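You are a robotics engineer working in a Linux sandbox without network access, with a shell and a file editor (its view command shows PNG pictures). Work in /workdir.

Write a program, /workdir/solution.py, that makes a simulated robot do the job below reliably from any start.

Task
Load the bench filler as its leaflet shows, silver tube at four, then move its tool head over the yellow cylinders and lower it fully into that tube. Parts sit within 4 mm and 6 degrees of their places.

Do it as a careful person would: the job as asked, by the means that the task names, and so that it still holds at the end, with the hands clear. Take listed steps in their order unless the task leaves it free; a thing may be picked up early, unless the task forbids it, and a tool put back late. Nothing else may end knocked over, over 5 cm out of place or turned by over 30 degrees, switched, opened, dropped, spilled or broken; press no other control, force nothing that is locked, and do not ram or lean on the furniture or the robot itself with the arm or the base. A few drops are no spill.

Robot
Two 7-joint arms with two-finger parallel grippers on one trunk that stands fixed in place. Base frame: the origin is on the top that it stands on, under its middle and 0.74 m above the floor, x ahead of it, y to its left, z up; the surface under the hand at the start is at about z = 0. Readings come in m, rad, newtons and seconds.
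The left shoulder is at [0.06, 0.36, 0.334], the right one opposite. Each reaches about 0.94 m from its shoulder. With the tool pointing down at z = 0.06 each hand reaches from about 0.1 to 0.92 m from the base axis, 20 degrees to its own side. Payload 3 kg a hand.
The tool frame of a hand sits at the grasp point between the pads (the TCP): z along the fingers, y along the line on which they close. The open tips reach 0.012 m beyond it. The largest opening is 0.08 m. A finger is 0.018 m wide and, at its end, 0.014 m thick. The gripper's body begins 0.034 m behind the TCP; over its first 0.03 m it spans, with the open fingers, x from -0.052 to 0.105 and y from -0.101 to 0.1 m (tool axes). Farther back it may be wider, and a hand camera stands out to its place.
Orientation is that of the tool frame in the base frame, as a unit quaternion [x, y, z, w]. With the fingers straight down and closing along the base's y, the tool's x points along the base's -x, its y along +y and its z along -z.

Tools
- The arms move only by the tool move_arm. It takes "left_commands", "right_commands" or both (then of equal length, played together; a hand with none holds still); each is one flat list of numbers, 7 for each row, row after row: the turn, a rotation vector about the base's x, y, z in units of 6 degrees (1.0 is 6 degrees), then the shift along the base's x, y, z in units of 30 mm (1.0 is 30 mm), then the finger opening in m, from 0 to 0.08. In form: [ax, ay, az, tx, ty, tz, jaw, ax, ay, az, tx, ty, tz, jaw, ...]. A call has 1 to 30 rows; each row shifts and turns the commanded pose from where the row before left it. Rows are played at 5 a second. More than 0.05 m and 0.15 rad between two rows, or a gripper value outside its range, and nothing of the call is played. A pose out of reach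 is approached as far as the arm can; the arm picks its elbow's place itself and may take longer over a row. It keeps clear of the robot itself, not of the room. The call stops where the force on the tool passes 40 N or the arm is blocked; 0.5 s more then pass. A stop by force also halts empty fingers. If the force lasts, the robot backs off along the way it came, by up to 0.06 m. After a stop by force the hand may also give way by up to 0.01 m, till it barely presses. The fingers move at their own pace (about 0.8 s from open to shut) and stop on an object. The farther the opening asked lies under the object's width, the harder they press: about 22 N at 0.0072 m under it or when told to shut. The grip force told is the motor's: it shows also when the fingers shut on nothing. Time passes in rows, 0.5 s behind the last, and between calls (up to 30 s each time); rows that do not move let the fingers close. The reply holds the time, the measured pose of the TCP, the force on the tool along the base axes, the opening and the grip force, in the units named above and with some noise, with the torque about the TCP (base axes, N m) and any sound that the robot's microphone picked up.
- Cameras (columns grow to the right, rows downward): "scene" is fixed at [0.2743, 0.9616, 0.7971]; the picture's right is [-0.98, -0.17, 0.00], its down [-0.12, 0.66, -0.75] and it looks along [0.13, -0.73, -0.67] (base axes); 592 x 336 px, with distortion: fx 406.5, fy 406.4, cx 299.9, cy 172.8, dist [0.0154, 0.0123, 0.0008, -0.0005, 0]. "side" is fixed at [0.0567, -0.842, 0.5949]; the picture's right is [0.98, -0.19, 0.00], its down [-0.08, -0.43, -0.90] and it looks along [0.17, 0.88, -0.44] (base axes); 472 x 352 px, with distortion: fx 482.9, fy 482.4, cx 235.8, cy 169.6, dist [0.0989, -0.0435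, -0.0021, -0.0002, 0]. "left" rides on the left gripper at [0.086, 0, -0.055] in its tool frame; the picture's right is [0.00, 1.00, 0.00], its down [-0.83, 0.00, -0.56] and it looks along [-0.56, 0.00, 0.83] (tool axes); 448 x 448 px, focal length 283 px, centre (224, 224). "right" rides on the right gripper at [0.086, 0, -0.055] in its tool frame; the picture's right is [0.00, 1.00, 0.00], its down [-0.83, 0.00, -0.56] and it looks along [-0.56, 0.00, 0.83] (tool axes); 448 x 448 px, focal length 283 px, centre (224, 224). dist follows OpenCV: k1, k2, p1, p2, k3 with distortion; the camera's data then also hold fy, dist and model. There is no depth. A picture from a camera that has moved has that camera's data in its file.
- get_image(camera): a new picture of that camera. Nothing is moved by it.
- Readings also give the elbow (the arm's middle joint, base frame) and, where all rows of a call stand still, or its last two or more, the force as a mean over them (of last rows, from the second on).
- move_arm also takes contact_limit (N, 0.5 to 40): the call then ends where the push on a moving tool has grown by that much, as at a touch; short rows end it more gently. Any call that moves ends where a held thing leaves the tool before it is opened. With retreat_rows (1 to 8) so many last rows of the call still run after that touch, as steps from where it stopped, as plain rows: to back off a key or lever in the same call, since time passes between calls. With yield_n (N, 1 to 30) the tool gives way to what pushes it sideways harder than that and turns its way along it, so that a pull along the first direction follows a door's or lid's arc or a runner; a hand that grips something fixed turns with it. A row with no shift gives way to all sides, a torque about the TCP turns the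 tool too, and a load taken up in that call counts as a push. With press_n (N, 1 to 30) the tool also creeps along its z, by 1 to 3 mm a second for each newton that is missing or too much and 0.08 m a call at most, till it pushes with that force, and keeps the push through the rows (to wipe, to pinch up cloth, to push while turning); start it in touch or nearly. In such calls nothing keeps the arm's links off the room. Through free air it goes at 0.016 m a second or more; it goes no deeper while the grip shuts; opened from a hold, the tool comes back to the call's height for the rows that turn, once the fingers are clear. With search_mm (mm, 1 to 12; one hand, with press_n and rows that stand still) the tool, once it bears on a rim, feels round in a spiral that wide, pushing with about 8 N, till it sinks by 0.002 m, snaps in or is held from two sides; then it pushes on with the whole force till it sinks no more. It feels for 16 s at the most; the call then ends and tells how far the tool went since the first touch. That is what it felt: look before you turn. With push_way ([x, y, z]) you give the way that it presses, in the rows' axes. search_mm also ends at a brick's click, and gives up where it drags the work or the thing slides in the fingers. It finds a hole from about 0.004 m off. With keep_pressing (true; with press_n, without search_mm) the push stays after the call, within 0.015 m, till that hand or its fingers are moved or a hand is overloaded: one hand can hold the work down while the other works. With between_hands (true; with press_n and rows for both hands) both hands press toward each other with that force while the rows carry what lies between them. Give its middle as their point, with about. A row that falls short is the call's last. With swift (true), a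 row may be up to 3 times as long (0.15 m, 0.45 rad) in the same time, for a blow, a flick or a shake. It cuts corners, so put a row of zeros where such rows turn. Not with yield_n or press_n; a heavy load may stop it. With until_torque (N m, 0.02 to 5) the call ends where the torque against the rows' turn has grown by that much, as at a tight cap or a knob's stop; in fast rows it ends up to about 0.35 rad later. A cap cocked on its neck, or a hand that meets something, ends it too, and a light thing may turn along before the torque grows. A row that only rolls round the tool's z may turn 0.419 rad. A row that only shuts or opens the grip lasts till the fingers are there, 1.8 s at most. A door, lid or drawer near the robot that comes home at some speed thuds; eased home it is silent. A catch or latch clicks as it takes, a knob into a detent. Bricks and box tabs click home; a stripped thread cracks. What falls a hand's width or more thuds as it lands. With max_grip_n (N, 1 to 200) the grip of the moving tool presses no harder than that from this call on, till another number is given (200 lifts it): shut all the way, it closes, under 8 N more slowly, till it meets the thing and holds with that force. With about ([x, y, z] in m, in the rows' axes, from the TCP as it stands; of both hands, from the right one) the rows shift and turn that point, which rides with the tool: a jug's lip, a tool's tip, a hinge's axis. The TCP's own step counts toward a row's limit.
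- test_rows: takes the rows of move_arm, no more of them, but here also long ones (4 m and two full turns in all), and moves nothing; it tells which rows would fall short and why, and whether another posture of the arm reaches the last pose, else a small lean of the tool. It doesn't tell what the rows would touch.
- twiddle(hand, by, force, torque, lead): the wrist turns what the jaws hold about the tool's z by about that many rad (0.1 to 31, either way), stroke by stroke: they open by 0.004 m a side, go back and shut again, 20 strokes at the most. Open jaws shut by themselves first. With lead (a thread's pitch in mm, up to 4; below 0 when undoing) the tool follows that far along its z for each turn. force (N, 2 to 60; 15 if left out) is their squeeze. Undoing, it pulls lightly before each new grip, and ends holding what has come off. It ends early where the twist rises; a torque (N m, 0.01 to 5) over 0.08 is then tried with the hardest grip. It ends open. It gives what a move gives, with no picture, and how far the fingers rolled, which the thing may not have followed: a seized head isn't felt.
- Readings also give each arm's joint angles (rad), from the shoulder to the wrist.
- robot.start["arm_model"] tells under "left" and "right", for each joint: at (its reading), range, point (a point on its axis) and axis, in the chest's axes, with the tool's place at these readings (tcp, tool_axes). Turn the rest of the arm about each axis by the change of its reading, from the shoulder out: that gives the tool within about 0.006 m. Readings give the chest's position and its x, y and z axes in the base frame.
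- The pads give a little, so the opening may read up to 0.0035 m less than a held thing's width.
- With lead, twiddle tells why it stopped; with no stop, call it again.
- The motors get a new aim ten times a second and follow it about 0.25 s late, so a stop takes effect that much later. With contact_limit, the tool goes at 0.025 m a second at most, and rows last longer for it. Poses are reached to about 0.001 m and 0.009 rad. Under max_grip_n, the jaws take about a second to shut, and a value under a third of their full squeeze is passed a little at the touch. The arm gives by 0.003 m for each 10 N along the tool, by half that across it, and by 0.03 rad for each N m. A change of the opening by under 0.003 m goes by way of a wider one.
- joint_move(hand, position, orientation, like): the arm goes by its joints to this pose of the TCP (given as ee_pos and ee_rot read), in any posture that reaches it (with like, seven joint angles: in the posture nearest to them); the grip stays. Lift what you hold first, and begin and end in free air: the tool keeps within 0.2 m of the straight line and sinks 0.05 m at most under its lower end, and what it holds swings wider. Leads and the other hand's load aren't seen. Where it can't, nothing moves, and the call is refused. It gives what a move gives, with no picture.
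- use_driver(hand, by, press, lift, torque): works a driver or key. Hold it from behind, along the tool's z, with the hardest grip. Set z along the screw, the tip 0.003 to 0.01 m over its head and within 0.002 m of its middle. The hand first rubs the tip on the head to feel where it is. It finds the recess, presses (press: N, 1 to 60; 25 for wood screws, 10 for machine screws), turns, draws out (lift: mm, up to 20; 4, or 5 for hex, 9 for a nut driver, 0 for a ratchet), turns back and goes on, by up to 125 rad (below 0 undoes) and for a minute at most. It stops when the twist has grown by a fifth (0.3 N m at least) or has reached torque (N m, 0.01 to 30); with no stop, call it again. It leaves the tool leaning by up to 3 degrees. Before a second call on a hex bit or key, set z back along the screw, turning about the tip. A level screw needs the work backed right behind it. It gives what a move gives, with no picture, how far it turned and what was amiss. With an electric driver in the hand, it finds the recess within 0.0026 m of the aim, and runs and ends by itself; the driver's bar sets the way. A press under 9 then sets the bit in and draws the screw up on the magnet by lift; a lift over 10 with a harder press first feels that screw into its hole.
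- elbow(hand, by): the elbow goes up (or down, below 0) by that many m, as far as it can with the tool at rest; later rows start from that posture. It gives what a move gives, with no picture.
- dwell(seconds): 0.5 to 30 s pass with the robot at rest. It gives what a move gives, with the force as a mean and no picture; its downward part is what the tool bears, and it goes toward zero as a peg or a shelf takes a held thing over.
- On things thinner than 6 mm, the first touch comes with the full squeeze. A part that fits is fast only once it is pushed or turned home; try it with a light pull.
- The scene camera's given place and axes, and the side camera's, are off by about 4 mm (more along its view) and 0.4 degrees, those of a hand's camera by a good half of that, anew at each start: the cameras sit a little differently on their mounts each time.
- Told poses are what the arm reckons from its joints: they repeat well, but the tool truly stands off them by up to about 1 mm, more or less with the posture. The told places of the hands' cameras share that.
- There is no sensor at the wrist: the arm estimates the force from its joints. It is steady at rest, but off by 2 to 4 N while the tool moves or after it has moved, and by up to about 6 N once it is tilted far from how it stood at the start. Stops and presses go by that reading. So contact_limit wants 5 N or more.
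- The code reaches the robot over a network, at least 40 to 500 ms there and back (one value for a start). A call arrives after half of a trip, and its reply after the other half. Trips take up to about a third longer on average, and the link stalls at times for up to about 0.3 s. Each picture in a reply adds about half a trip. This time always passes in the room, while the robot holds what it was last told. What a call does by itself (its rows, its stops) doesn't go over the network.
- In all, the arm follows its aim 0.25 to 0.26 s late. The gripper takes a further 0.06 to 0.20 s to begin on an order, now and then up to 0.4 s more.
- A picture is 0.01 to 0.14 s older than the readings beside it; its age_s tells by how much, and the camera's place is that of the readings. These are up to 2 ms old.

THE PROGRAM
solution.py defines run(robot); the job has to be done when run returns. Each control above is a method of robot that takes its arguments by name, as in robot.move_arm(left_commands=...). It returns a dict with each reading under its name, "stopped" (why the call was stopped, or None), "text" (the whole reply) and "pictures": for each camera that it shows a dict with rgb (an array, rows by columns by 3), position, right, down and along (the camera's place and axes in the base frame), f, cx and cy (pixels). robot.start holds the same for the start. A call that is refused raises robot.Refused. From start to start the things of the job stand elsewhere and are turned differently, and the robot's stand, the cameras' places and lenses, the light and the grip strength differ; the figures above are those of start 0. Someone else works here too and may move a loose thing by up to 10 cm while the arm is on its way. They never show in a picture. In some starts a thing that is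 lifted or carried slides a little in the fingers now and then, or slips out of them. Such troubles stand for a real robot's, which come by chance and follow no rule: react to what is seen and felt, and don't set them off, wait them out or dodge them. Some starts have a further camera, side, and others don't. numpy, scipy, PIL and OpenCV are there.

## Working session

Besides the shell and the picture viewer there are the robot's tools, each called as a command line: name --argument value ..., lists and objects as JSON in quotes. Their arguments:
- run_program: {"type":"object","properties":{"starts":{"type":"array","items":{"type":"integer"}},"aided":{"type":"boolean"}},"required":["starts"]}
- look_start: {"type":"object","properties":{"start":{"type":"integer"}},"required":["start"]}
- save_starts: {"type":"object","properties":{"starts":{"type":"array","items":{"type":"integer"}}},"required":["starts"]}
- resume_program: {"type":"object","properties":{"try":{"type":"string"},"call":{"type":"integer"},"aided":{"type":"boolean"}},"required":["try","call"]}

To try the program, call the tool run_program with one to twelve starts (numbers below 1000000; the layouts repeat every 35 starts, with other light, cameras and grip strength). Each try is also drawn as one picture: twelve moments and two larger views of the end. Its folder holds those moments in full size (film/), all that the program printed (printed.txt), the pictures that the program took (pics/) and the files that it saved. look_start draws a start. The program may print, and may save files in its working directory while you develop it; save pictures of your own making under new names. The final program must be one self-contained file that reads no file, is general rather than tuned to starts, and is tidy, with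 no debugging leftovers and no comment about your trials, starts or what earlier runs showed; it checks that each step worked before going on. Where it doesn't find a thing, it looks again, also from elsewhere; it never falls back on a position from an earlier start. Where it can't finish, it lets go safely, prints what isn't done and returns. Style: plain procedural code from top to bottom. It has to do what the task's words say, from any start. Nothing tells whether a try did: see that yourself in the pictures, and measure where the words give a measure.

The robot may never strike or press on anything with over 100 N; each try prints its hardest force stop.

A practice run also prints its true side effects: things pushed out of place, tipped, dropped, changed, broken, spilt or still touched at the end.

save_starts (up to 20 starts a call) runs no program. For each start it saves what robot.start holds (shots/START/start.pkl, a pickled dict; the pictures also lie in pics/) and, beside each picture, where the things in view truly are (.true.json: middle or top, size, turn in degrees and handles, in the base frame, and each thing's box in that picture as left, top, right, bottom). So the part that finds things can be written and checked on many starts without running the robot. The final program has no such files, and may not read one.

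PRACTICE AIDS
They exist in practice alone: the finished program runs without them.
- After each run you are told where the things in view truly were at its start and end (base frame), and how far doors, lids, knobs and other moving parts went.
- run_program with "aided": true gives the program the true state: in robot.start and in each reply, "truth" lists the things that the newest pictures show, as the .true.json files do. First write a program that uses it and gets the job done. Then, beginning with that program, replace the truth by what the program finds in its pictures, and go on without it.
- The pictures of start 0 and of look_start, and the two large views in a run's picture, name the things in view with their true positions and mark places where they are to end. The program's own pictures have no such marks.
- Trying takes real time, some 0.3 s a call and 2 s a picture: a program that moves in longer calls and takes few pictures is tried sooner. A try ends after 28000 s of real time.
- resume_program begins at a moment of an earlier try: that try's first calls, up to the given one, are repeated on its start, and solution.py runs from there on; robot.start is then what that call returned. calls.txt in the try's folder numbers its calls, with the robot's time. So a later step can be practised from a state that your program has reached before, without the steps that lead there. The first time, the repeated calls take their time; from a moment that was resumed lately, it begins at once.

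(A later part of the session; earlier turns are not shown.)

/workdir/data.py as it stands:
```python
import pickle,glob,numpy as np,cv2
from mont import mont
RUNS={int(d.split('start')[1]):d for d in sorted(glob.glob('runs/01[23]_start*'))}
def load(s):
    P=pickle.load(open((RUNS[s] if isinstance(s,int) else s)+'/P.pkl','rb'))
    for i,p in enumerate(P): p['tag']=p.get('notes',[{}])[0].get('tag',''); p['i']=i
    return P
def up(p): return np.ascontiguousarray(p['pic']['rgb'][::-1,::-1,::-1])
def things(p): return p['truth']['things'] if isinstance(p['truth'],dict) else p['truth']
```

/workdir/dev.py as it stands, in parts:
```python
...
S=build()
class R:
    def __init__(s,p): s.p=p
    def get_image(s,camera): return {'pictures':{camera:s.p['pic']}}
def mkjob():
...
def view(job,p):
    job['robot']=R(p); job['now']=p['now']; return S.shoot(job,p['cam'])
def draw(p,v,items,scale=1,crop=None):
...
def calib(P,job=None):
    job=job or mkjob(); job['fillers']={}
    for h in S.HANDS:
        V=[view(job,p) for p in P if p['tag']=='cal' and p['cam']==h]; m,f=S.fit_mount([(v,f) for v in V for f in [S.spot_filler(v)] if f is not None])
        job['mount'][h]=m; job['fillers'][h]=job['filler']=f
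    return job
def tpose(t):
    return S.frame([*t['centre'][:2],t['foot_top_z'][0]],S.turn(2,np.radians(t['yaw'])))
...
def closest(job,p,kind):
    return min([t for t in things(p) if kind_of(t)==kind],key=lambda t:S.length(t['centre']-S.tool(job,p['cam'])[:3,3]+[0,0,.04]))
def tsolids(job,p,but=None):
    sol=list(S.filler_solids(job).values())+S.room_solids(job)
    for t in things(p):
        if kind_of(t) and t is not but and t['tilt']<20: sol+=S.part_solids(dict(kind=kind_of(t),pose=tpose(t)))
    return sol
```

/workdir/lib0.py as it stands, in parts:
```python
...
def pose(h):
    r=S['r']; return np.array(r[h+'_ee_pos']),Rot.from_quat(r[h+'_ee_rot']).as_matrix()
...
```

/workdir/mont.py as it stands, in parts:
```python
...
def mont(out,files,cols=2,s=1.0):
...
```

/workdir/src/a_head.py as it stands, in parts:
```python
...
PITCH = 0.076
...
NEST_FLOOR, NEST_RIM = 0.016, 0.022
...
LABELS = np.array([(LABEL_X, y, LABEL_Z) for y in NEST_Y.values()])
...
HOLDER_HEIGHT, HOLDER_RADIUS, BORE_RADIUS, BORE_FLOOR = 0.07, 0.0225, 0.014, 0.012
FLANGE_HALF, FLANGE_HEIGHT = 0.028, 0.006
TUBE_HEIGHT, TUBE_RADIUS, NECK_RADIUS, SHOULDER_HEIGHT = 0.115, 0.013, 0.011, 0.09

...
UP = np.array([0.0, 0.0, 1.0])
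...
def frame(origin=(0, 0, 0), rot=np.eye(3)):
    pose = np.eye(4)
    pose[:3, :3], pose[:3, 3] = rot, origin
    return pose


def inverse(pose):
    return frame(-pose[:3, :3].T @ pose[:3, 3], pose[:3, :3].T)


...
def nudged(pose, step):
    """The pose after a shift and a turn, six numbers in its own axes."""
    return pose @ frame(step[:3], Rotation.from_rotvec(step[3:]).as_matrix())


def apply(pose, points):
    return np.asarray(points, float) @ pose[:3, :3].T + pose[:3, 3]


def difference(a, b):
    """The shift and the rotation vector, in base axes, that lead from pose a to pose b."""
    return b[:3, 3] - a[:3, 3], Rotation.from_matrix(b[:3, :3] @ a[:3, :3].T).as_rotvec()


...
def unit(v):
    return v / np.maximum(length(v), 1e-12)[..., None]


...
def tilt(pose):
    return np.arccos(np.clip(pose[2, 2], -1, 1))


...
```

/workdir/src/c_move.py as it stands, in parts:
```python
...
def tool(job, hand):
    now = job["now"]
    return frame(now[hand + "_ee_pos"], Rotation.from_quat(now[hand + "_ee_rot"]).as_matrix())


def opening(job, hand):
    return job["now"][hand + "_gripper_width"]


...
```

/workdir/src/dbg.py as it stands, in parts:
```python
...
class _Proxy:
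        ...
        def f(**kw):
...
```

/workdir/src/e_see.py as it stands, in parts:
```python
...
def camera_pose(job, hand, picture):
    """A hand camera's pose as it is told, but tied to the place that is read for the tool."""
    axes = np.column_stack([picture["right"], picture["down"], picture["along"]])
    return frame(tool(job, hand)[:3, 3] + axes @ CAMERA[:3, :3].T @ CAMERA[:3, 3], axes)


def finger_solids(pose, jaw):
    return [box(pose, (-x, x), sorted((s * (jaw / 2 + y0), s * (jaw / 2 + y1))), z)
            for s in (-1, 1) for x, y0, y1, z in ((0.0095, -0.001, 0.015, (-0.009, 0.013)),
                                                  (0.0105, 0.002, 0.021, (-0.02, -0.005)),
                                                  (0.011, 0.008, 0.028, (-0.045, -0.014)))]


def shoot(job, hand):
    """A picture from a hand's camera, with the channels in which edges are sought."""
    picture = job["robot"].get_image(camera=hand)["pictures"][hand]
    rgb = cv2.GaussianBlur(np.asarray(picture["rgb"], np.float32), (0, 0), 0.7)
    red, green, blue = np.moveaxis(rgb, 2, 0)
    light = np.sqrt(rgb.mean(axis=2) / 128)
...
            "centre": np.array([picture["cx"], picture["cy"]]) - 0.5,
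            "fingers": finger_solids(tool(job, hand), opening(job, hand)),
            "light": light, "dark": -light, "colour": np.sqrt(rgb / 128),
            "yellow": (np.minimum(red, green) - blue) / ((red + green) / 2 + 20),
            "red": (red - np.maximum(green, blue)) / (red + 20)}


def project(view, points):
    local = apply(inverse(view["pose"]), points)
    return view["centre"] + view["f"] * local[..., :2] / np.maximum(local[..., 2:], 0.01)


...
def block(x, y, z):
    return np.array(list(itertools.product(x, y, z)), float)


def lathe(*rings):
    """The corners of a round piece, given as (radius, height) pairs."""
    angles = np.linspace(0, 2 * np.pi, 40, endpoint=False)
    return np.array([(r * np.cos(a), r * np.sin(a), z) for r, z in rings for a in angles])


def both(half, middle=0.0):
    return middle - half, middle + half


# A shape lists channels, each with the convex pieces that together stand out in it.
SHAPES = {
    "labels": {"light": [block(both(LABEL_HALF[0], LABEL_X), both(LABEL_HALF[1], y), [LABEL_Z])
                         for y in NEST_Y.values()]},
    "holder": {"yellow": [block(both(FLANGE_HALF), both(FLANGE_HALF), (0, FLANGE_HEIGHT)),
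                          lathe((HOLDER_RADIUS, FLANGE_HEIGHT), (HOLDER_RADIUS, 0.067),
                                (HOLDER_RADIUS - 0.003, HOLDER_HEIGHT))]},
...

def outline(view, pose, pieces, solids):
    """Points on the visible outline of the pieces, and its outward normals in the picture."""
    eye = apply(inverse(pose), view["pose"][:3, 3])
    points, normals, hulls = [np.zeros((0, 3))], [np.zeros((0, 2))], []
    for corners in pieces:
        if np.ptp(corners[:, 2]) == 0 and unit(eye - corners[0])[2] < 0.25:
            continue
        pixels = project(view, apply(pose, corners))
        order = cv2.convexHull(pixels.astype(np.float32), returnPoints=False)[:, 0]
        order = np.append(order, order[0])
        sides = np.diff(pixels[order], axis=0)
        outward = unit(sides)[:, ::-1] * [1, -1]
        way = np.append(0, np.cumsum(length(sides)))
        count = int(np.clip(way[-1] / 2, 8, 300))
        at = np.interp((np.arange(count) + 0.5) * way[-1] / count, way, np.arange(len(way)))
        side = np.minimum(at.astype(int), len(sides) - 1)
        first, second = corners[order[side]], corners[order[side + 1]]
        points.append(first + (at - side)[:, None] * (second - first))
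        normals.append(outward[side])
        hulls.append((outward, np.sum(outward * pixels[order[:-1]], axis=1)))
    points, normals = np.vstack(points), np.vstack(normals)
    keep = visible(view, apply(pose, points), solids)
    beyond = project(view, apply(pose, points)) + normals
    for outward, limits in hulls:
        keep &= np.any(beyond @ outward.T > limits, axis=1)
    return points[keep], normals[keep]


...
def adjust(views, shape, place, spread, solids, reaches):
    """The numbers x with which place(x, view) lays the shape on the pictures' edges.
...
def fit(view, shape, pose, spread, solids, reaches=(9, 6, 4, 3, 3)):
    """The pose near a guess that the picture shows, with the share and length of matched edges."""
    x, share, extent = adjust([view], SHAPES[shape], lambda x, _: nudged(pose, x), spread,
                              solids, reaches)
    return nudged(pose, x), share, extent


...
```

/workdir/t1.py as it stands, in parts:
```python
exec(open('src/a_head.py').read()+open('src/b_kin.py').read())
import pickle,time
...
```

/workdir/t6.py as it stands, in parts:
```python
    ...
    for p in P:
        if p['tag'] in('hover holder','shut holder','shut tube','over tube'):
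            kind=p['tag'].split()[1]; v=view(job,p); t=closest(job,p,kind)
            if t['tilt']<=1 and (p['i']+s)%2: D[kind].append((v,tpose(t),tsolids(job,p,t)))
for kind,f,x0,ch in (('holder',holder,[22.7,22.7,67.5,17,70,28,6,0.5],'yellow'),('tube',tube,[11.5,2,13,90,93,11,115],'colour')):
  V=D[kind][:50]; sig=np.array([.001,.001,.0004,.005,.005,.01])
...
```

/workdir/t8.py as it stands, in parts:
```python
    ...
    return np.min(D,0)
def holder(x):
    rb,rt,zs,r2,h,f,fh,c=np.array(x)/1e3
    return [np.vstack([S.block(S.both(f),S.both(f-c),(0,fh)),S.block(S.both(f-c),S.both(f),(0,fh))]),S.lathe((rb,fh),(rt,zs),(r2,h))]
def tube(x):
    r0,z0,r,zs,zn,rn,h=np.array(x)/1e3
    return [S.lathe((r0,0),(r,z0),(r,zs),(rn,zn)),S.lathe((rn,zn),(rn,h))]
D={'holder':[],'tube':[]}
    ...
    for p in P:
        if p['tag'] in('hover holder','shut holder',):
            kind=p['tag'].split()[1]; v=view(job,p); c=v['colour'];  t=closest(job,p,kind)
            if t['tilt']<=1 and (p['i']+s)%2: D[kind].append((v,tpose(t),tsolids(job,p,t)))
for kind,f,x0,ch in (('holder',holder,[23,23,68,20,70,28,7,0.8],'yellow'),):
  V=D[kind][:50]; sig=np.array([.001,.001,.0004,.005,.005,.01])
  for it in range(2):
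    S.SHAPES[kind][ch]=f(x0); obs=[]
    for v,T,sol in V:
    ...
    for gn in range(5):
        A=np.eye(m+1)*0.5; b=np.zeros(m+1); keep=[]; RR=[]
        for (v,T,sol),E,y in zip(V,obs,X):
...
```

```bash
cd /workdir && python - <<'EOF'
s=open('src/e_see.py').read()
old=s[s.index('    rgb = cv2.GaussianBlur(np.asarray(picture'):s.index('def project')]
new='''    colour = np.sqrt(cv2.GaussianBlur(np.asarray(picture["rgb"], np.float32), (0, 0), 0.7) / 128)
    red, green, blue = np.moveaxis(colour, 2, 0)
    light = colour.mean(axis=2)
    return {"pose": camera_pose(job, hand, picture) @ job["mount"][hand], "f": picture["f"],
            "centre": np.array([picture["cx"], picture["cy"]]) - 0.5,
            "fingers": finger_solids(tool(job, hand), opening(job, hand)),
            "colour": colour, "light": light, "dark": -light,
            "yellow": np.minimum(red, green) - blue, "red": red - np.maximum(green, blue)}


'''
s=s.replace(old,new)
s=s.replace('''    picture = job["robot"].get_image(''','''    job["now"] = job["robot"].dwell(seconds=0.5)
    picture = job["robot"].get_image(''')
old=s[s.index('    "holder": {"yellow"'):s.index('def outline')]
new='''    "holder": {"yellow": [block(both(0.0276), both(0.0276), (0, FLANGE_HEIGHT)),
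                          lathe((0.0233, FLANGE_HEIGHT), (0.0226, 0.0678), (0.0218, 0.0688),
                                (0.018, HOLDER_HEIGHT))]},
    "tube": {"colour": [lathe((0.0128, 0), (0.0128, SHOULDER_HEIGHT), (NECK_RADIUS, 0.0945)),
                        lathe((NECK_RADIUS, SHOULDER_HEIGHT), (NECK_RADIUS, TUBE_HEIGHT))],
             "dark": [lathe((NECK_RADIUS - 0.001, TUBE_HEIGHT))]},
}
SHAPES["tray"] = {"light": SHAPES["labels"]["light"] + [
    block(both(0.029), both(0.0072, y * PITCH), [0.0223]) for y in (-1.5, -0.5, 0.5, 1.5)]}


'''
s=s.replace(old,new)
s+='''def fit_held(view, kind, pose, tcp, solids):
    """A held part's pose, where it may have slid or swung between the pads, and the fit's share."""
    pads = frame(tcp[:3, 3], np.column_stack(
        [np.cross(tcp[:3, 1], pose[:3, 2]), tcp[:3, 1], pose[:3, 2]]))
    pads[:3, :3] = Rotation.from_matrix(pads[:3, :3]).as_matrix()
    spread, fits = [0.004, 0.0007, 0.005, 0.01, 0.1, 0.03], []
    for slide, swing in itertools.product((0, -0.006, -0.014), (0, -0.12, 0.12, -0.28, 0.28)):
        def place(x, _=None, start=nudged(pads, [0, 0, 0, 0, swing, 0]) @ frame(UP * slide)):
            return nudged(start, x) @ inverse(pads) @ pose

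        x, share, _ = adjust([view], SHAPES[kind], place, spread, solids, (16, 12, 8, 5, 3, 3))
        fits.append((place(x), share))
    best = max(share for _, share in fits)
    return next(found for found in fits if found[1] > best - 0.02)


'''
open('src/e_see.py','w').write(s)
s=open('src/a_head.py').read()
s=s.replace('FLANGE_HALF, FLANGE_HEIGHT = 0.028, 0.006','FLANGE_HALF, FLANGE_HEIGHT = 0.028, 0.0074').replace('0.013, 0.011, 0.09','0.013, 0.0109, 0.09')
open('src/a_head.py','w').write(s)
s=open('dev.py').read()
s=s.replace("    def get_image","    def dwell(s,seconds): return s.p['now']\n    def get_image")
open('dev.py','w').write(s)
EOF
cat > t7.py <<'EOF'
from dev import *
E={'holder':[],'black':[],'silver':[]}; ims=[]
for s in sorted(RUNS):
    P=load(s); job=calib(P)
    for p in P:
        if p['tag'].startswith(('shut','over')):
            kind=p['tag'].split()[1]; v=view(job,p); t=closest(job,p,kind); T=S.tool(job,p['cam']); job['filler']=job['fillers'][p['cam']]; sol=tsolids(job,p,t)
            if p['tag'].startswith('shut'): grip=S.inverse(T)@tpose(t); continue
            t0=time.time(); G,sh=S.fit_held(v,kind,T@grip,T,sol); dt=time.time()-t0
            F,fs,ex=S.fit(v,'tray',job['filler'],[.001,.001,3e-4,1e-5,1e-5,2e-3],[b for b in tsolids(job,p) if not np.allclose(b[1][2],0.011) or b[1][1]<.1],(5,3,3))
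            y0=round((job['filler'][1,3]+.255)/.05)*.05; TF=np.array([.36,y0-.255,0]); c=S.apply(G,(0,0,t['size'][2]/2))
            e=1000*(c-t['centre']); e1=1000*(S.apply(S.inverse(job['filler']),c)-(t['centre']-TF)); e2=1000*(S.apply(S.inverse(F),c)-(t['centre']-TF)); te=np.degrees(S.tilt(G))-t['tilt']
            k='holder' if kind=='holder' else t['name'].split()[1]
            if np.abs(e).max()>2.2 or abs(te)>1.6 or sh<0.7: print(s,p['i'],k,e.round(1),'tilt',t['tilt'],round(te,1),'sh %.2f'%sh,'w',S.opening(job,p['cam'])); ims.append(draw(p,v,[(kind,G,sol,(0,0,255))],1,(260,380)))
            if np.abs(e).max()<4: E[k].append([*e,*e1[:2],*e2[:2],te,sh,fs,ex,dt])
for k,e in E.items(): print(k,len(e),'\n',np.mean(e,0).round(2),'\n',np.std(e,0).round(2),np.min(e,0)[8:].round(2))
mont('v/a.png',ims[:18],6,1)
EOF
time python t7.py
```

```text
0 14 holder [ 0.6 -0.  -0.6] tilt 0 2.3 sh 0.86 w 0.0449
0 19 holder [0.7 1.  0.6] tilt 0 2.4 sh 0.90 w 0.0449
0 62 black [ 0.6 -0.3 31.6] tilt 0 3.5 sh 0.63 w 0.0
1 13 holder [-0.6 -0.4  0.8] tilt 0 1.7 sh 0.86 w 0.0448
1 18 holder [ 1.1  1.4 -3.7] tilt 0 4.6 sh 0.58 w 0.0456
1 23 holder [ 0.3 -0.5  1.4] tilt 0 1.9 sh 0.88 w 0.0444
1 56 silver [ 1.1  0.2 33.9] tilt 0 3.9 sh 0.61 w 0.0
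2 13 holder [ 0.5 -0.5  0.5] tilt 0 2.0 sh 0.90 w 0.0447
2 23 holder [1.  0.5 0.8] tilt 0 2.3 sh 0.86 w 0.0439
2 28 holder [ 0.1 -0.   1.2] tilt 0 2.5 sh 0.87 w 0.0449
2 33 holder [ 0.6  1.7 -5.6] tilt 0 1.5 sh 0.65 w 0.0456
4 13 holder [50.8  5.5 48.8] tilt 0 30.4 sh 0.05 w 0.0
4 24 holder [-6.3  4.2 51.5] tilt 98 -82.7 sh 0.37 w 0.0
4 30 holder [-0.3  0.5  0.6] tilt 0 2.1 sh 0.94 w 0.0441
4 35 holder [-0.7  0.1  0.7] tilt 4 -1.9 sh 0.79 w 0.045
5 13 holder [-0.1  0.7  0.5] tilt 0 2.2 sh 0.82 w 0.0449
5 18 holder [0.1 0.2 0.2] tilt 0 2.1 sh 0.83 w 0.0455
5 28 holder [-0.6 -0.  -0.1] tilt 0 0.7 sh 0.63 w 0.0455
5 33 holder [0.  0.4 0.1] tilt 0 2.0 sh 0.88 w 0.0455
5 56 silver [ 0.2 -0.1 -1.4] tilt 0 0.7 sh 0.68 w 0.0248
6 13 holder [0.5 0.6 1.2] tilt 0 1.8 sh 0.88 w 0.0455
6 18 holder [0.2 0.3 0.2] tilt 0 2.1 sh 0.87 w 0.0455
6 23 holder [0.8 0.4 1.2] tilt 0 2.2 sh 0.92 w 0.0447
6 28 holder [0.3 0.1 0.2] tilt 0 2.6 sh 0.85 w 0.0455
6 33 holder [0.3 0.9 0.2] tilt 0 2.1 sh 0.80 w 0.0455
7 18 holder [ 0.3 -0.  -0.4] tilt 0 0.5 sh 0.67 w 0.0448
7 33 holder [-0.6  0.2  0.8] tilt 0 0.8 sh 0.69 w 0.0448
7 46 black [0.8 1.8 6.4] tilt 3 2.1 sh 0.92 w 0.0204
8 13 holder [ 1.3 -0.1  0.8] tilt 0 2.2 sh 0.89 w 0.0455
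8 18 holder [-0.1 -0.4 -0.8] tilt 0 0.9 sh 0.58 w 0.0447
8 23 holder [0.4 0.2 0.5] tilt 0 2.0 sh 0.95 w 0.044
8 28 holder [-2.8  2.2  1.6] tilt 15 3.9 sh 0.66 w 0.0455
8 41 black [-2.5  2.3 -1.3] tilt 0 1.6 sh 0.92 w 0.025
9 13 holder [-1.7  2.2  0.1] tilt 1 0.8 sh 0.83 w 0.0451
9 18 holder [-1.8  1.6 -1. ] tilt 0 3.1 sh 0.89 w 0.0455
9 23 holder [-1.4  3.1  0. ] tilt 0 2.8 sh 0.88 w 0.0449
9 28 holder [-1.9  2.5  1.1] tilt 0 2.9 sh 0.88 w 0.0455
10 12 holder [-0.4 -0.4  0.1] tilt 0 2.3 sh 0.89 w 0.0455
10 17 holder [ 0.4  0.5 -4. ] tilt 0 4.3 sh 0.63 w 0.0456
10 22 holder [-0.1  0.2  0.8] tilt 0 2.4 sh 0.84 w 0.0447
10 27 holder [0.4 0.6 1.8] tilt 0 2.3 sh 0.87 w 0.0455
10 32 holder [-1.8 -0.6  1.2] tilt 0 0.9 sh 0.65 w 0.0455
11 13 holder [1.3 0.  0.5] tilt 0 2.0 sh 0.89 w 0.0455
11 18 holder [ 1.2 -0.8  0.3] tilt 0 1.2 sh 0.63 w 0.0444
11 28 holder [-0.3  0.7 -0.5] tilt 0 2.7 sh 0.88 w 0.0444
12 13 holder [0.4 0.8 1.5] tilt 0 1.8 sh 0.90 w 0.0455
12 18 holder [ 1.4 -0.2 -5.4] tilt 0 3.6 sh 0.61 w 0.0455
12 23 holder [1.2 0.3 0.5] tilt 0 1.9 sh 0.84 w 0.0455
12 28 holder [0.4 0.3 1. ] tilt 0 1.9 sh 0.90 w 0.0447
holder 52 
 [ -0.01   0.37   0.44   0.18   0.21   0.06   0.25   1.67   0.83   0.93 443.03   0.58] 
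 [  0.92   0.81   0.86   0.96   0.57   0.76   0.58   1.04   0.1    0.09 167.07   0.1 ] [  0.58   0.46 161.34   0.46]
black 47 
 [ -0.37   0.14  -0.3   -0.29   0.08  -0.42   0.05   0.41   0.88   0.96 408.02   0.92] 
 [  0.74   0.76   0.57   0.74   0.75   0.59   0.6    0.42   0.07   0.05 151.28   0.17] [  0.73   0.78 185.39   0.74]
silver 12 
 [  0.03  -0.22  -0.35   0.01  -0.29  -0.09  -0.21   0.35   0.8    0.98 541.72   0.89] 
 [ 0.31  0.23  0.7   0.53  0.41  0.46  0.45  0.33  0.06  0.02 98.74  0.15] [  0.68   0.92 329.97   0.78]
real	2m4.270s
user	2m0.370s
sys	0m0.381s
```

View /workdir/v/a.png

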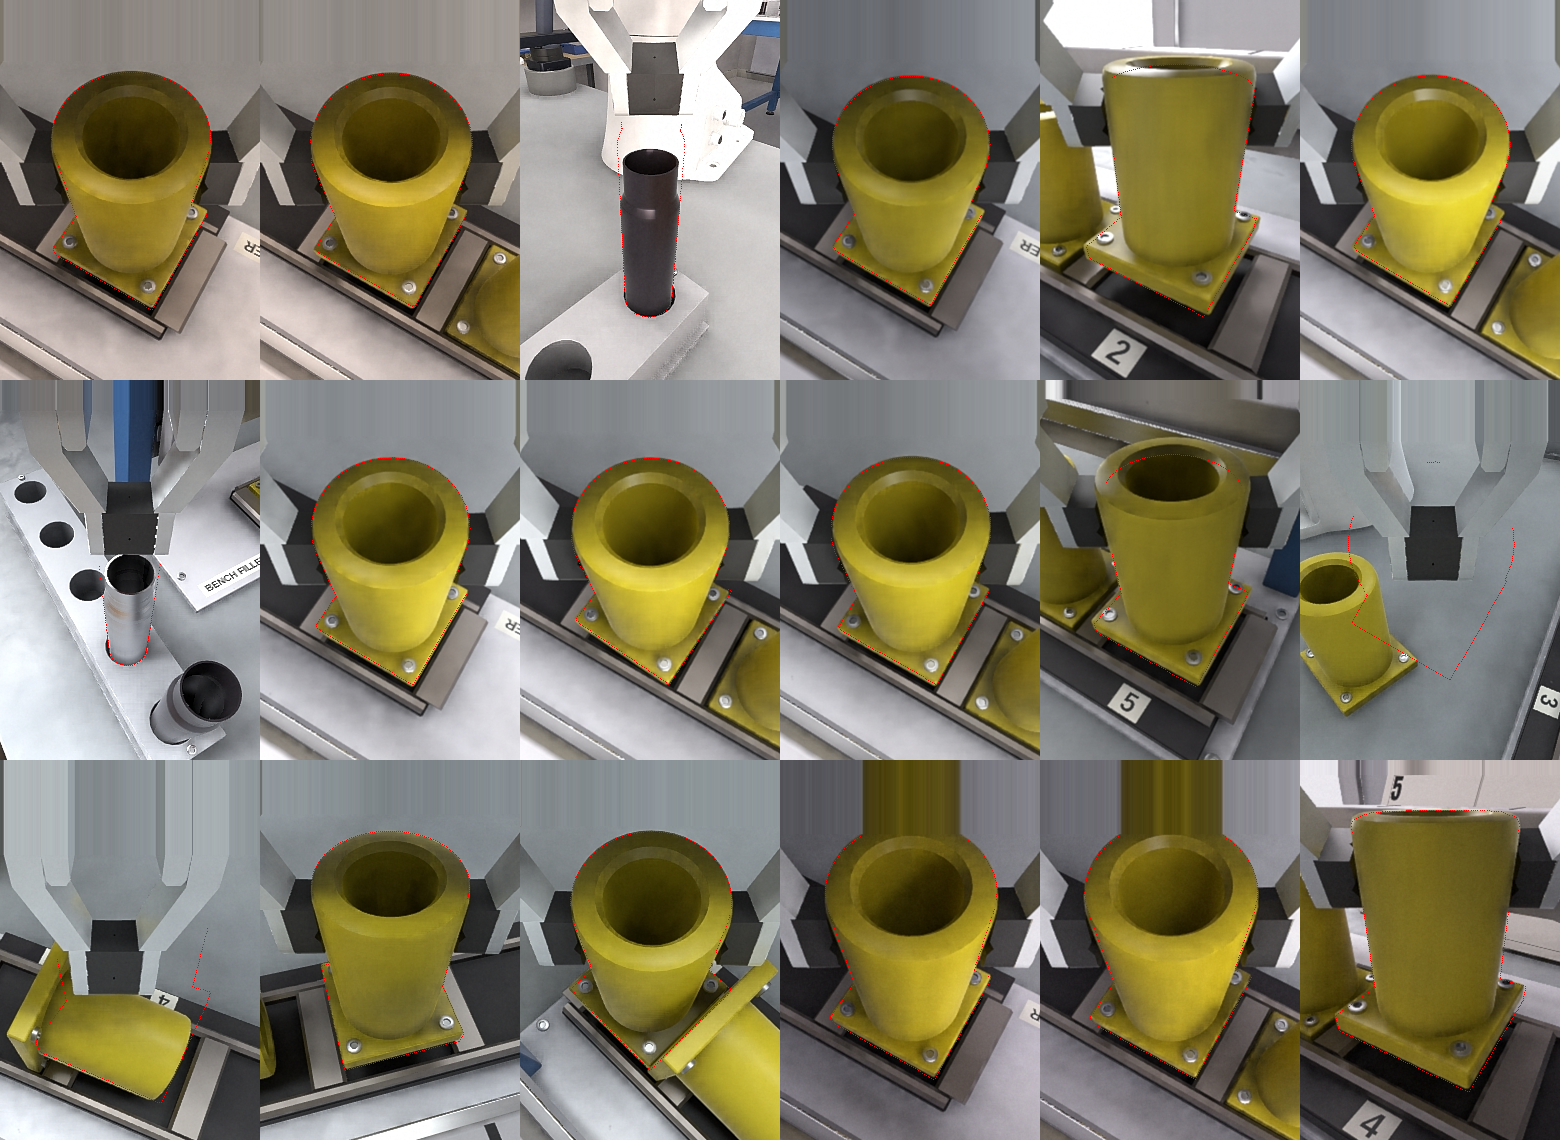

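```bash
cd /workdir && python - <<'EOF'
s=open('t6.py').read()
s=s.replace(",('tube',tube,[11.5,2,13,90,93,11,115],'colour')):",",):").replace("[22.7,22.7,67.5,17,70,28,6,0.5],'yellow'","[23,23,68,20,70,28,7,0.8],'colour'").replace("'hover holder','shut holder','shut tube','over tube'","'shut holder',").replace(" and (p['i']+s)%2","")
s=s.replace("S.SHAPES[kind][ch]=f(x0)","S.SHAPES[kind]={ch:f(x0)}").replace('.0004,.005,.005,.01','.0003,.0015,.0015,.01').replace('[:50]','[:70]')
s+='''
S.SHAPES[kind]={ch:f(x0)}
E=[];ims=[]
for v,T,sol in D['holder']:
        G,sh,ex=S.fit(v,kind,T,[.004]*3+[.1]*3,sol); d=S.unit((v['pose'][:3,3]-T[:3,3])*[1,1,0]); B=np.array([d,np.cross(S.UP,d),S.UP]); E.append([*B@(1000*(G-T)[:3,3]),*B@np.degrees(S.difference(T,G)[1]),sh,v['pose'][2,3]])
E=np.array(E)
for m in (E[:,-1]>0.135,E[:,-1]<=0.135): print(m.sum(),np.mean(E[m],0).round(2),np.std(E[m],0).round(2))
for k in np.argsort(E[:,-1])[[0,3,40]]:
    v,T,sol=D['holder'][k]; G=S.nudged(T,X[k]*sig); p={'pic':{'rgb':(v['colour']**2*128).astype(np.uint8)}}
    I=draw(p,v,[(kind,G,sol,(0,0,255))],3,(540,800)); m=cv2.dilate(((I[...,2]==255)&(I[...,1]==0)).astype(np.uint8),np.ones((2,2)))>0; I[m]=(0,0,255); ims.append(I)
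cv2.imwrite('v/a.png',np.hstack(ims))
'''
open('t8.py','w').write(s)
EOF
python t8.py
```

```text
holder 57 [22.26 22.58 67.31 20.8  68.76 27.14  6.23  0.13  1.86] 0.3256418126055243 [-0.2836 -0.0423  0.0589  0.1277  0.1908 -1.049 ] [0.7133 0.7438 0.3934 0.6572 0.6398 5.6892]
holder 57 [21.84 22.83 66.32 21.77 68.03 26.98  5.56 -0.16  1.9 ] 0.37953253261386966 [-0.2827 -0.0501  0.0816  0.116   0.1535 -1.5925] [0.7806 0.8612 0.4668 0.7469 0.7707 5.0617]
27 [ 0.12  0.56  1.81  0.76  0.61 -0.01  0.88  0.14] [0.64 0.66 0.42 0.3  0.58 0.4  0.02 0.  ]
30 [ 0.54  0.21  1.53  0.14  0.35 -0.16  0.83  0.11] [0.97 0.91 0.61 0.73 1.18 0.67 0.07 0.02]
```

View /workdir/v/a.png

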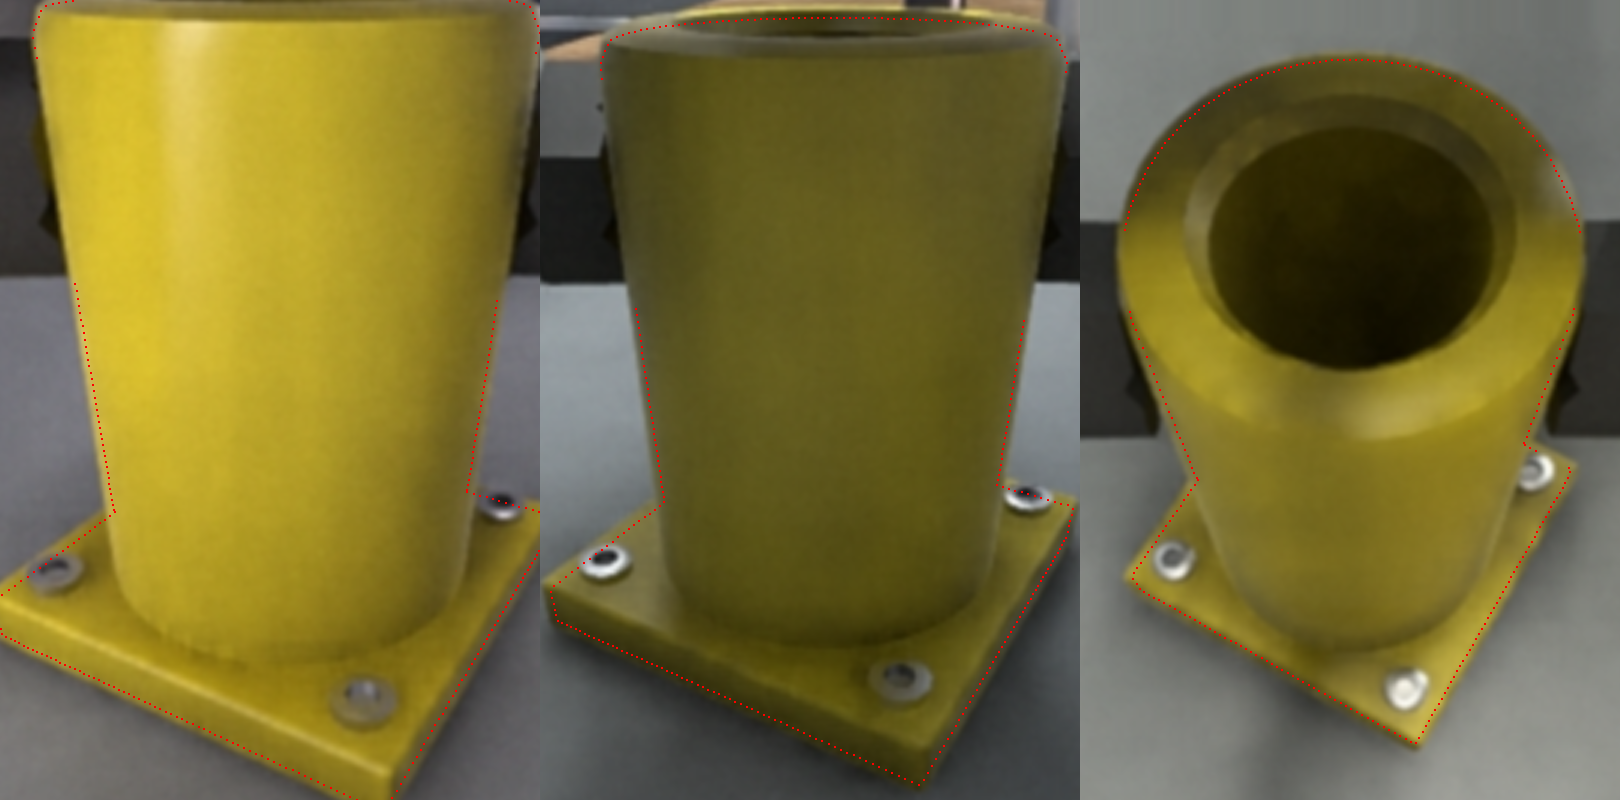

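```bash
cd /workdir && sed -i "s/A=np.eye(m+1)\*0.5;/A=np.eye(m+1)*0.5; A[m,m]=1e7;/; s/^for k in np.argsort(E\[:,-1\]).*/for k in []:/; /^cv2.imwrite/d" t8.py && sed "s/0.8\],'colour'/0.8],'yellow'/" t8.py > t9.py; python t8.py > /tmp/a.txt & python t9.py > /tmp/b.txt; wait; cat /tmp/a.txt /tmp/b.txt
```

```text
holder 57 [23.13 23.05 67.58 20.82 69.35 28.01  6.57  0.8   0.  ] 0.33238025379978436 [-0.2715 -0.0502  0.0561  0.1362  0.1891 -1.2216] [0.6899 0.7026 0.3757 0.6662 0.6496 5.5397]
holder 57 [23.07 23.12 67.41 21.31 69.15 28.01  6.56  0.85  0.  ] 0.3418475278571927 [-0.2622 -0.0378  0.043   0.149   0.1577 -1.2786] [0.6883 0.7065 0.3901 0.6939 0.6766 5.5148]
27 [-1.5   0.36 -0.07  0.55  0.98 -0.06  0.94  0.14] [0.74 0.66 0.48 0.26 0.57 0.37 0.02 0.  ]
30 [-0.88  0.14  0.2   0.15  0.1  -0.07  0.92  0.11] [0.8  0.78 0.5  0.46 1.08 0.39 0.05 0.02]
holder 57 [23.3  22.7  67.77 20.2  69.7  27.88  6.78  0.68  0.  ] 0.26300828331535736 [-0.3183 -0.0526  0.0509  0.1148  0.1475 -0.6309] [0.7092 0.7422 0.3488 0.7647 0.7286 5.1136]
holder 57 [23.24 22.74 67.66 20.72 69.54 27.86  6.84  0.67  0.  ] 0.25811195337772225 [-0.3121 -0.0445  0.0353  0.131   0.1622 -0.5955] [0.6952 0.7307 0.3558 0.7828 0.7745 5.0961]
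27 [-0.94  0.14 -0.    0.27  0.32 -0.05  0.93  0.14] [0.53 0.68 0.55 0.13 0.4  0.4  0.05 0.  ]
30 [-0.77  0.04  0.16  0.05  0.13  0.04  0.86  0.11] [0.69 0.62 0.52 0.32 0.92 0.39 0.09 0.02]
```

```bash
cd /workdir && sed -i "s/rb,rt,zs,r2,h,f,fh,c=np.array(x)\/1e3/rb,rt,zs,r2,z0,f,fh,c=np.array(x)\/1e3; h=0.07/; s/(0,fh)/(z0,fh)/g; s/\[23,23,68,20,70,28,7,0.8\]/[23,23,68.3,21,0.6,27.8,7.4,0.7]/" t8.py && sed "s/0.7\],'colour'/0.7],'yellow'/" t8.py > t9.py; python t8.py > /tmp/a.txt & python t9.py > /tmp/b.txt; wait; cat /tmp/a.txt /tmp/b.txt
```

```text
holder 57 [22.56 22.82 68.34 21.13  2.39 27.66  8.3   1.04  0.  ] 0.3417310580260676 [-0.062   0.0078 -0.0775  0.1296  0.1766 -1.0485] [0.646  0.5686 0.3507 0.6604 0.6384 5.4758]
holder 57 [22.32 22.83 68.26 21.32  2.94 27.57  8.66  1.13  0.  ] 0.3664473216160261 [ 0.0084  0.0539 -0.0942  0.1136  0.2017 -1.1784] [0.7677 0.643  0.3762 0.669  0.6771 5.7343]
27 [-0.4   0.32 -0.09  0.47  0.79 -0.06  0.94  0.14] [0.73 0.65 0.43 0.26 0.57 0.38 0.02 0.  ]
30 [-0.08  0.19 -0.24  0.07  0.2  -0.14  0.87  0.11] [1.4  0.86 0.64 0.62 1.73 0.44 0.1  0.02]
holder 57 [22.67 22.61 68.25 20.92  2.1  27.6   8.2   0.96  0.  ] 0.24464375322431772 [-0.1211  0.0016 -0.0416  0.1015  0.1177 -0.472 ] [0.6399 0.5339 0.3439 0.6539 0.6587 5.2373]
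holder 57 [22.63 22.56 68.28 21.    2.31 27.57  8.33  1.    0.  ] 0.2538447698141937 [-0.0812  0.0093 -0.048   0.0888  0.1284 -0.4338] [0.6801 0.5686 0.3362 0.7316 0.723  5.2411]
27 [-0.13  0.09 -0.01  0.2   0.26 -0.04  0.93  0.14] [0.52 0.67 0.56 0.11 0.43 0.41 0.05 0.  ]
30 [ 0.32 -0.02 -0.05 -0.05  0.46  0.14  0.86  0.11] [0.79 0.65 0.51 0.43 1.05 0.44 0.1  0.02]
```

```bash
cd /workdir && python - <<'EOF'
s=open('src/e_see.py').read()
old=s[s.index('# A shape lists'):s.index('def outline')]
new='''LABEL_PIECES = [block(both(0.0066), both(0.0082), [0]) + label for label in LABELS]
DIVIDER_PIECES = [block(both(0.029), both(0.0072, y * PITCH), [0.0223]) for y in np.arange(-1.5, 2)]
HOLDER_PIECES = [np.vstack([block(both(x), both(y), (0.0022, FLANGE_HEIGHT))
                            for x, y in itertools.permutations((0.0276, 0.0266))]),
                 lathe((0.0226, FLANGE_HEIGHT), (0.0227, 0.0683), (0.021, HOLDER_HEIGHT))]
TUBE_PIECES = [lathe((0.0128, 0), (0.0128, 0.09), (NECK_RADIUS, 0.0945)),
               lathe((NECK_RADIUS, 0.09), (NECK_RADIUS, TUBE_HEIGHT))]

# A shape lists channels, each with the convex pieces that together stand out in it.
SHAPES = {
    "labels": {"light": LABEL_PIECES},
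    "tray": {"light": LABEL_PIECES + DIVIDER_PIECES},
    "holder": {"yellow": HOLDER_PIECES, "colour": HOLDER_PIECES},
    "tube": {"colour": TUBE_PIECES, "dark": [lathe((NECK_RADIUS - 0.001, TUBE_HEIGHT))]},
}


'''
open('src/e_see.py','w').write(s.replace(old,new))
s=open('src/a_head.py').read()
s=s.replace('0.028, 0.0074','0.028, 0.0083').replace('TUBE_HEIGHT, TUBE_RADIUS, NECK_RADIUS, SHOULDER_HEIGHT = 0.115, 0.013, 0.0109, 0.09','TUBE_HEIGHT, TUBE_RADIUS, NECK_RADIUS = 0.115, 0.013, 0.0109')
s=s.replace('LABEL_X, LABEL_Z, LABEL_HALF = -0.044, 0.0163, np.array([0.0065, 0.008])','LABEL_X, LABEL_Z = -0.044, 0.0163')
open('src/a_head.py','w').write(s)
EOF
cat > t_held.py <<'EOF'
from dev import *
from multiprocessing import Pool
def one(s):
    P=load(s); job=calib(P); E=[]; ims=[]
    for p in P:
        if p['tag'] in('shut holder','over holder'):
            kind=p['tag'].split()[1]; v=view(job,p); t=closest(job,p,kind); T=S.tool(job,p['cam']); job['filler']=job['fillers'][p['cam']]; sol=tsolids(job,p,t)
            if p['tag'].startswith('shut'): grip=S.inverse(T)@tpose(t); continue
            if S.opening(job,p['cam'])<.02: continue
            t0=time.time(); G,sh=S.fit_held(v,kind,T@grip,T,sol); dt=time.time()-t0
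            F,fs,ex=S.fit(v,'tray',job['filler'],[.001,.001,3e-4,1e-5,1e-5,2e-3],[b for b in tsolids(job,p) if not np.allclose(b[1][2],0.011) or b[1][1]<.1],(5,3,3))
            y0=round((job['filler'][1,3]+.255)/.05)*.05; TF=np.array([.36,y0-.255,0]); c=S.apply(G,(0,0,t['size'][2]/2))
            e=1000*(c-t['centre']); e1=1000*(S.apply(S.inverse(job['filler']),c)-(t['centre']-TF)); e2=1000*(S.apply(S.inverse(F),c)-(t['centre']-TF)); te=np.degrees(S.tilt(G))-t['tilt']
            if np.abs(e2).max()>1.7 or abs(te)>1.6 or sh<0.7: print(s,p['i'],e2.round(1),'tilt',t['tilt'],round(te,1),'sh %.2f'%sh,'tray %.2f'%fs); ims.append(draw(p,v,[(kind,G,sol,(0,0,255))],1,(260,380)))
            E.append([*e,*e1[:2],*e2[:2],te,sh,fs,ex,dt])
    return E,ims
R_=Pool(2).map(one,sorted(RUNS)); e=sum([r[0] for r in R_],[])
print(len(e),'\n',np.mean(e,0).round(2),'\n',np.std(e,0).round(2),np.min(e,0)[8:].round(2))
mont('v/a.png',sum([r[1] for r in R_],[])[:18],6,1)
EOF
time OMP_NUM_THREADS=1 python t_held.py
```

```text
2 33 [-0.9 -0.3  0.8] tilt 0 0.8 sh 0.67 tray 0.96
4 30 [ 0.3 -0.   0.4] tilt 0 1.6 sh 0.93 tray 0.74
4 35 [-0.6  0.5  0.4] tilt 4 -1.7 sh 0.79 tray 0.47
5 28 [-1.9 -0.7  0.1] tilt 0 0.5 sh 0.69 tray 0.87
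6 13 [ 0.2 -0.1  0.1] tilt 0 1.7 sh 0.86 tray 0.99
6 23 [ 0.5 -0.4  0.1] tilt 0 1.7 sh 0.85 tray 0.97
10 17 [ 0.3  0.3 -4.2] tilt 0 3.0 sh 0.74 tray 0.93
1 18 [-1. -1. -0.] tilt 0 1.1 sh 0.62 tray 0.98
8 28 [-2.6  2.5  0.8] tilt 15 2.0 sh 0.68 tray 0.90
11 28 [-0.   0.7 -0. ] tilt 0 1.7 sh 0.91 tray 1.00
55 
 [ -0.02   0.2    0.01   0.17   0.07   0.06   0.1    0.73   0.81   0.94 448.31   1.38] 
 [  1.09   0.85   0.78   1.09   0.64   0.87   0.64   0.73   0.07   0.09 166.14   0.1 ] [  0.62   0.47 159.35   1.14]
real	0m53.566s
user	1m43.665s
sys	0m0.627s
```

```bash
cd /workdir && sed -i "s/('shut holder',)/('over holder',)/; s/if t\['tilt'\]<=1/if t['tilt']<1 and S.opening(job,p['cam'])>.02/; s/.0003,.0015,.0015,.01/.0005,.004,.004,.01/" t8.py && sed "s/0.7\],'colour'/0.7],'yellow'/" t8.py > t9.py; python t8.py > /tmp/a.txt & python t9.py > /tmp/b.txt; wait; cat /tmp/a.txt /tmp/b.txt
```

```text
holder 49 [22.71 22.71 68.69 21.86  1.64 27.84  8.34  1.17 -0.  ] 0.16908624200179737 [ 0.1015  0.1395 -0.2664  0.3287  0.2531 -0.4113] [0.7382 0.865  0.3993 2.4446 2.0998 4.292 ]
holder 49 [22.56 22.83 67.96 21.87  1.73 27.82  8.43  1.23 -0.  ] 0.13977240062276053 [ 0.109   0.1407 -0.2571  0.3557  0.1109 -0.3736] [0.752  0.8878 0.3916 2.5238 2.1302 4.3141]
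40 [ 0.67  0.1  -0.2   0.09  0.02 -0.03  0.98  0.17] [0.57 0.87 0.37 0.17 0.36 0.29 0.04 0.01]
9 [ 0.6  -0.02 -0.53 -0.23 -0.13  0.01  0.93  0.12] [0.69 0.55 0.47 0.21 0.21 0.37 0.02 0.01]
holder 49 [22.51 22.69 68.47 21.28  1.15 27.82  8.11  1.35 -0.  ] 0.3990387556187116 [-0.0629  0.1285 -0.1869  1.3035  1.0527  1.5296] [0.7892 0.8464 0.599  3.7765 3.7588 4.1265]
holder 49 [22.37 22.71 68.39 21.45  1.5  27.86  8.24  1.56 -0.  ] 0.4122949526008922 [-0.0701  0.1764 -0.2192  1.3074  1.3261  1.4671] [0.8018 0.8761 0.5812 4.1274 3.8912 4.3547]
40 [ 0.3   0.56  0.02  0.58  0.55 -0.08  0.86  0.17] [0.97 0.87 0.55 0.65 1.52 0.35 0.07 0.01]
9 [ 0.76  0.18 -0.47  0.06  0.09 -0.08  0.68  0.12] [1.06 0.53 0.55 0.29 0.63 0.29 0.04 0.01]
```

```bash
cd /workdir && python - <<'EOF'
s=open('t8.py').read()
old=s[s.index('def holder'):s.index('def tube')]
new='''def holder(x):
    r,zs,r2,z0,f,fh,c=np.array(x)/1e3; h=0.07
    return [np.vstack([S.block(S.both(f-a),S.both(f-b),(z0+d,fh-d)) for a,b,d in c*(1-np.eye(3))]),S.lathe((r,fh),(r,zs),(r2,h))]
'''
s=s.replace(old,new).replace('[23,23,68.3,21,0.6,27.8,7.4,0.7]','[22.7,68.5,21.7,0.5,28,8.3,1.2]')
open('t8.py','w').write(s)
open('t9.py','w').write(s.replace("('over holder',)","('over holder','shut holder','hover holder') and (p['i']+s)%2"))
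EOF
python t8.py > /tmp/a.txt & python t9.py > /tmp/b.txt; wait; cat /tmp/a.txt /tmp/b.txt
```

```text
holder 49 [22.77 68.11 21.85  0.58 27.84  9.35  1.1  -0.  ] 0.1460242906473539 [ 0.0999  0.1385 -0.2493  0.2663  0.1453 -0.4917] [0.7375 0.8694 0.4043 2.6895 2.35   4.3939]
holder 49 [22.77 68.1  21.85  0.48 27.84  9.44  1.16 -0.  ] 0.14542082292494368 [ 0.1006  0.1377 -0.2432  0.2532  0.153  -0.4052] [0.7388 0.8677 0.3987 2.6844 2.3571 4.3119]
40 [ 0.61  0.09 -0.17  0.09  0.13 -0.02  0.97  0.17] [0.57 0.87 0.38 0.16 0.36 0.29 0.03 0.01]
9 [ 0.72 -0.05 -0.43 -0.29 -0.34  0.01  0.93  0.12] [0.72 0.55 0.46 0.23 0.25 0.37 0.01 0.01]
holder 70 [22.64 68.18 21.79  1.45 27.57  9.92  0.99 -0.  ] 0.20451633099293542 [ 0.0346  0.1398 -0.1705  0.5354  0.3794 -0.7156] [0.8255 0.7326 0.4291 2.5484 2.8981 4.8454]
holder 70 [22.65 68.09 21.81  1.51 27.55 10.17  1.12 -0.  ] 0.21493937420758535 [ 0.0656  0.176  -0.168   0.639   0.2791 -0.7987] [0.8636 0.7658 0.4321 2.6017 3.0233 5.103 ]
54 [ 0.29  0.21 -0.2   0.18  0.36 -0.07  0.97  0.16] [1.07 0.72 0.56 0.32 0.83 0.34 0.03 0.02]
29 [ 0.16  0.   -0.18  0.01  0.73 -0.04  0.89  0.12] [1.67 0.91 0.56 0.67 1.39 0.44 0.09 0.01]
```

```bash
cd /workdir; for s in 9 11 12 10 4 6; do echo S$s; grep -B2 -A1 "REFUSED" runs/013_start$s/log.txt | cut -d']' -f2- | sed 's/joint_move it found no way there; nothing moved//' | uniq | cut -c1-120 | head -16; done
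```

```text
S9
  jm right [ 0.3457 -0.6008  0.5905] qerr 0.005
  jm left [0.5872 0.1858 0.3727] qerr 0.098
 REFUSED 
  jm left [ 0.4606 -0.0812  0.2398] qerr 0.005
 REFUSED 
  jm left [ 0.3363 -0.1752  0.171 ] qerr 0.021
 REFUSED 
 pick plan h4 left cost 0.96 lean 0 yaw -111 [ 1.26  0.59  0.09  2.01 -0.1   0.54 -0.51]
 REFUSED 
  jm left [ 0.264  -0.2072  0.1372] qerr 0.007
 REFUSED 
  jm left [ 0.2262 -0.2183  0.1199] qerr 0.037
 REFUSED 
  jm left [ 0.2074 -0.2225  0.1111] qerr 0.038
 REFUSED 
 pick plan h4 left cost 0.96 lean 0 yaw -111 [ 1.26  0.59  0.09  2.01 -0.1   0.54 -0.51]
S11
  jm right [ 0.3458 -0.6007  0.5907] qerr 0.018
  jm left [0.514  0.1708 0.3575] qerr 0.031
 REFUSED 
  jm left [ 0.3507 -0.0459  0.2282] qerr 0.045
 REFUSED 
  jm left [ 0.2227 -0.1018  0.1646] qerr 0.006
 REFUSED 
 pick plan h2 left cost 1.69 lean -20 yaw -96 [ 1.39  0.44  0.14  2.22 -0.15  0.83 -0.03]
 REFUSED 
  jm left [ 0.1883 -0.1084  0.1491] qerr 0.039
 REFUSED 
  jm left [ 0.1708 -0.1108  0.141 ] qerr 0.037
 REFUSED 
 pick plan h2 left cost 1.69 lean -20 yaw -96 [ 1.39  0.44  0.14  2.22 -0.15  0.83 -0.03]
 REFUSED 
  jm left [ 0.1597 -0.1119  0.1363] qerr 0.019
S12
 pick plan h4 left cost 0.79 lean 0 yaw -150 [ 1.07  0.72  0.27  1.79 -0.29  0.66 -1.12]
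  jm left [ 0.3249 -0.0148  0.1408] qerr 0.040
 REFUSED 
  jm left [ 0.2924 -0.1503  0.1251] qerr 0.026
 REFUSED 
  jm left [ 0.2604 -0.213   0.1143] qerr 0.006
 REFUSED 
  jm left [ 0.241  -0.2424  0.1084] qerr 0.006
 REFUSED 
 pick plan h4 left cost 0.79 lean 0 yaw -150 [ 1.07  0.72  0.27  1.79 -0.29  0.66 -1.12]
 REFUSED 
  jm left [ 0.2362 -0.2499  0.1076] qerr 0.006
 REFUSED 
  jm left [ 0.2335 -0.2536  0.1068] qerr 0.004
 REFUSED 
 pick plan h4 left cost 0.79 lean 0 yaw -150 [ 1.07  0.72  0.27  1.79 -0.29  0.66 -1.12]
S10
 look cal 80 -20 0.05023783827392217
  jm right [0.3154 0.1793 0.1693] qerr 0.003
 REFUSED 
  jm right [0.3205 0.209  0.1647] qerr 0.004
 REFUSED 
  jm right [0.313  0.2265 0.166 ] qerr 0.024
 REFUSED 
  jm right [0.3067 0.2359 0.1676] qerr 0.043
 REFUSED 
  jm right [0.3026 0.2393 0.1673] qerr 0.002
 REFUSED 
  jm right [0.3019 0.2404 0.1675] qerr 0.019
 REFUSED 
 no view cal
S4
 w 0.0448 [ 0.3 -1.9  0.2]
 put plan cost 0.21 yaw -150 [ 1.25  0.91 -0.07  1.45 -0.32  0.53 -2.2 ]
 REFUSED 
 TEXT joint_move stopped (right hand): the held thing left the tool; the commanded pose is now the measured one ['stoppe
  jm right [0.2561 0.1835 0.1054] qerr 0.047
 truth ['small yellow cylinder', [0.199, 0.177, 0.035], -112.0, 0, [0.0, 0.07]]
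 REFUSED 
  jm right [0.1934 0.1728 0.2217] qerr 0.044
 REFUSED 
  jm right [0.1934 0.103  0.2916] qerr 0.013
 REFUSED 
  jm right [0.1926 0.1418 0.3146] qerr 0.157
 REFUSED 
 no view lost holder
S6
 put plan cost 0.19 yaw -45 [ 0.13  0.31  0.75  2.44 -0.63  0.36  0.63]
  jm left [0.2394 0.54   0.1511] qerr 0.003
 REFUSED 
  jm left [0.4994 0.5561 0.2364] qerr 0.011
```

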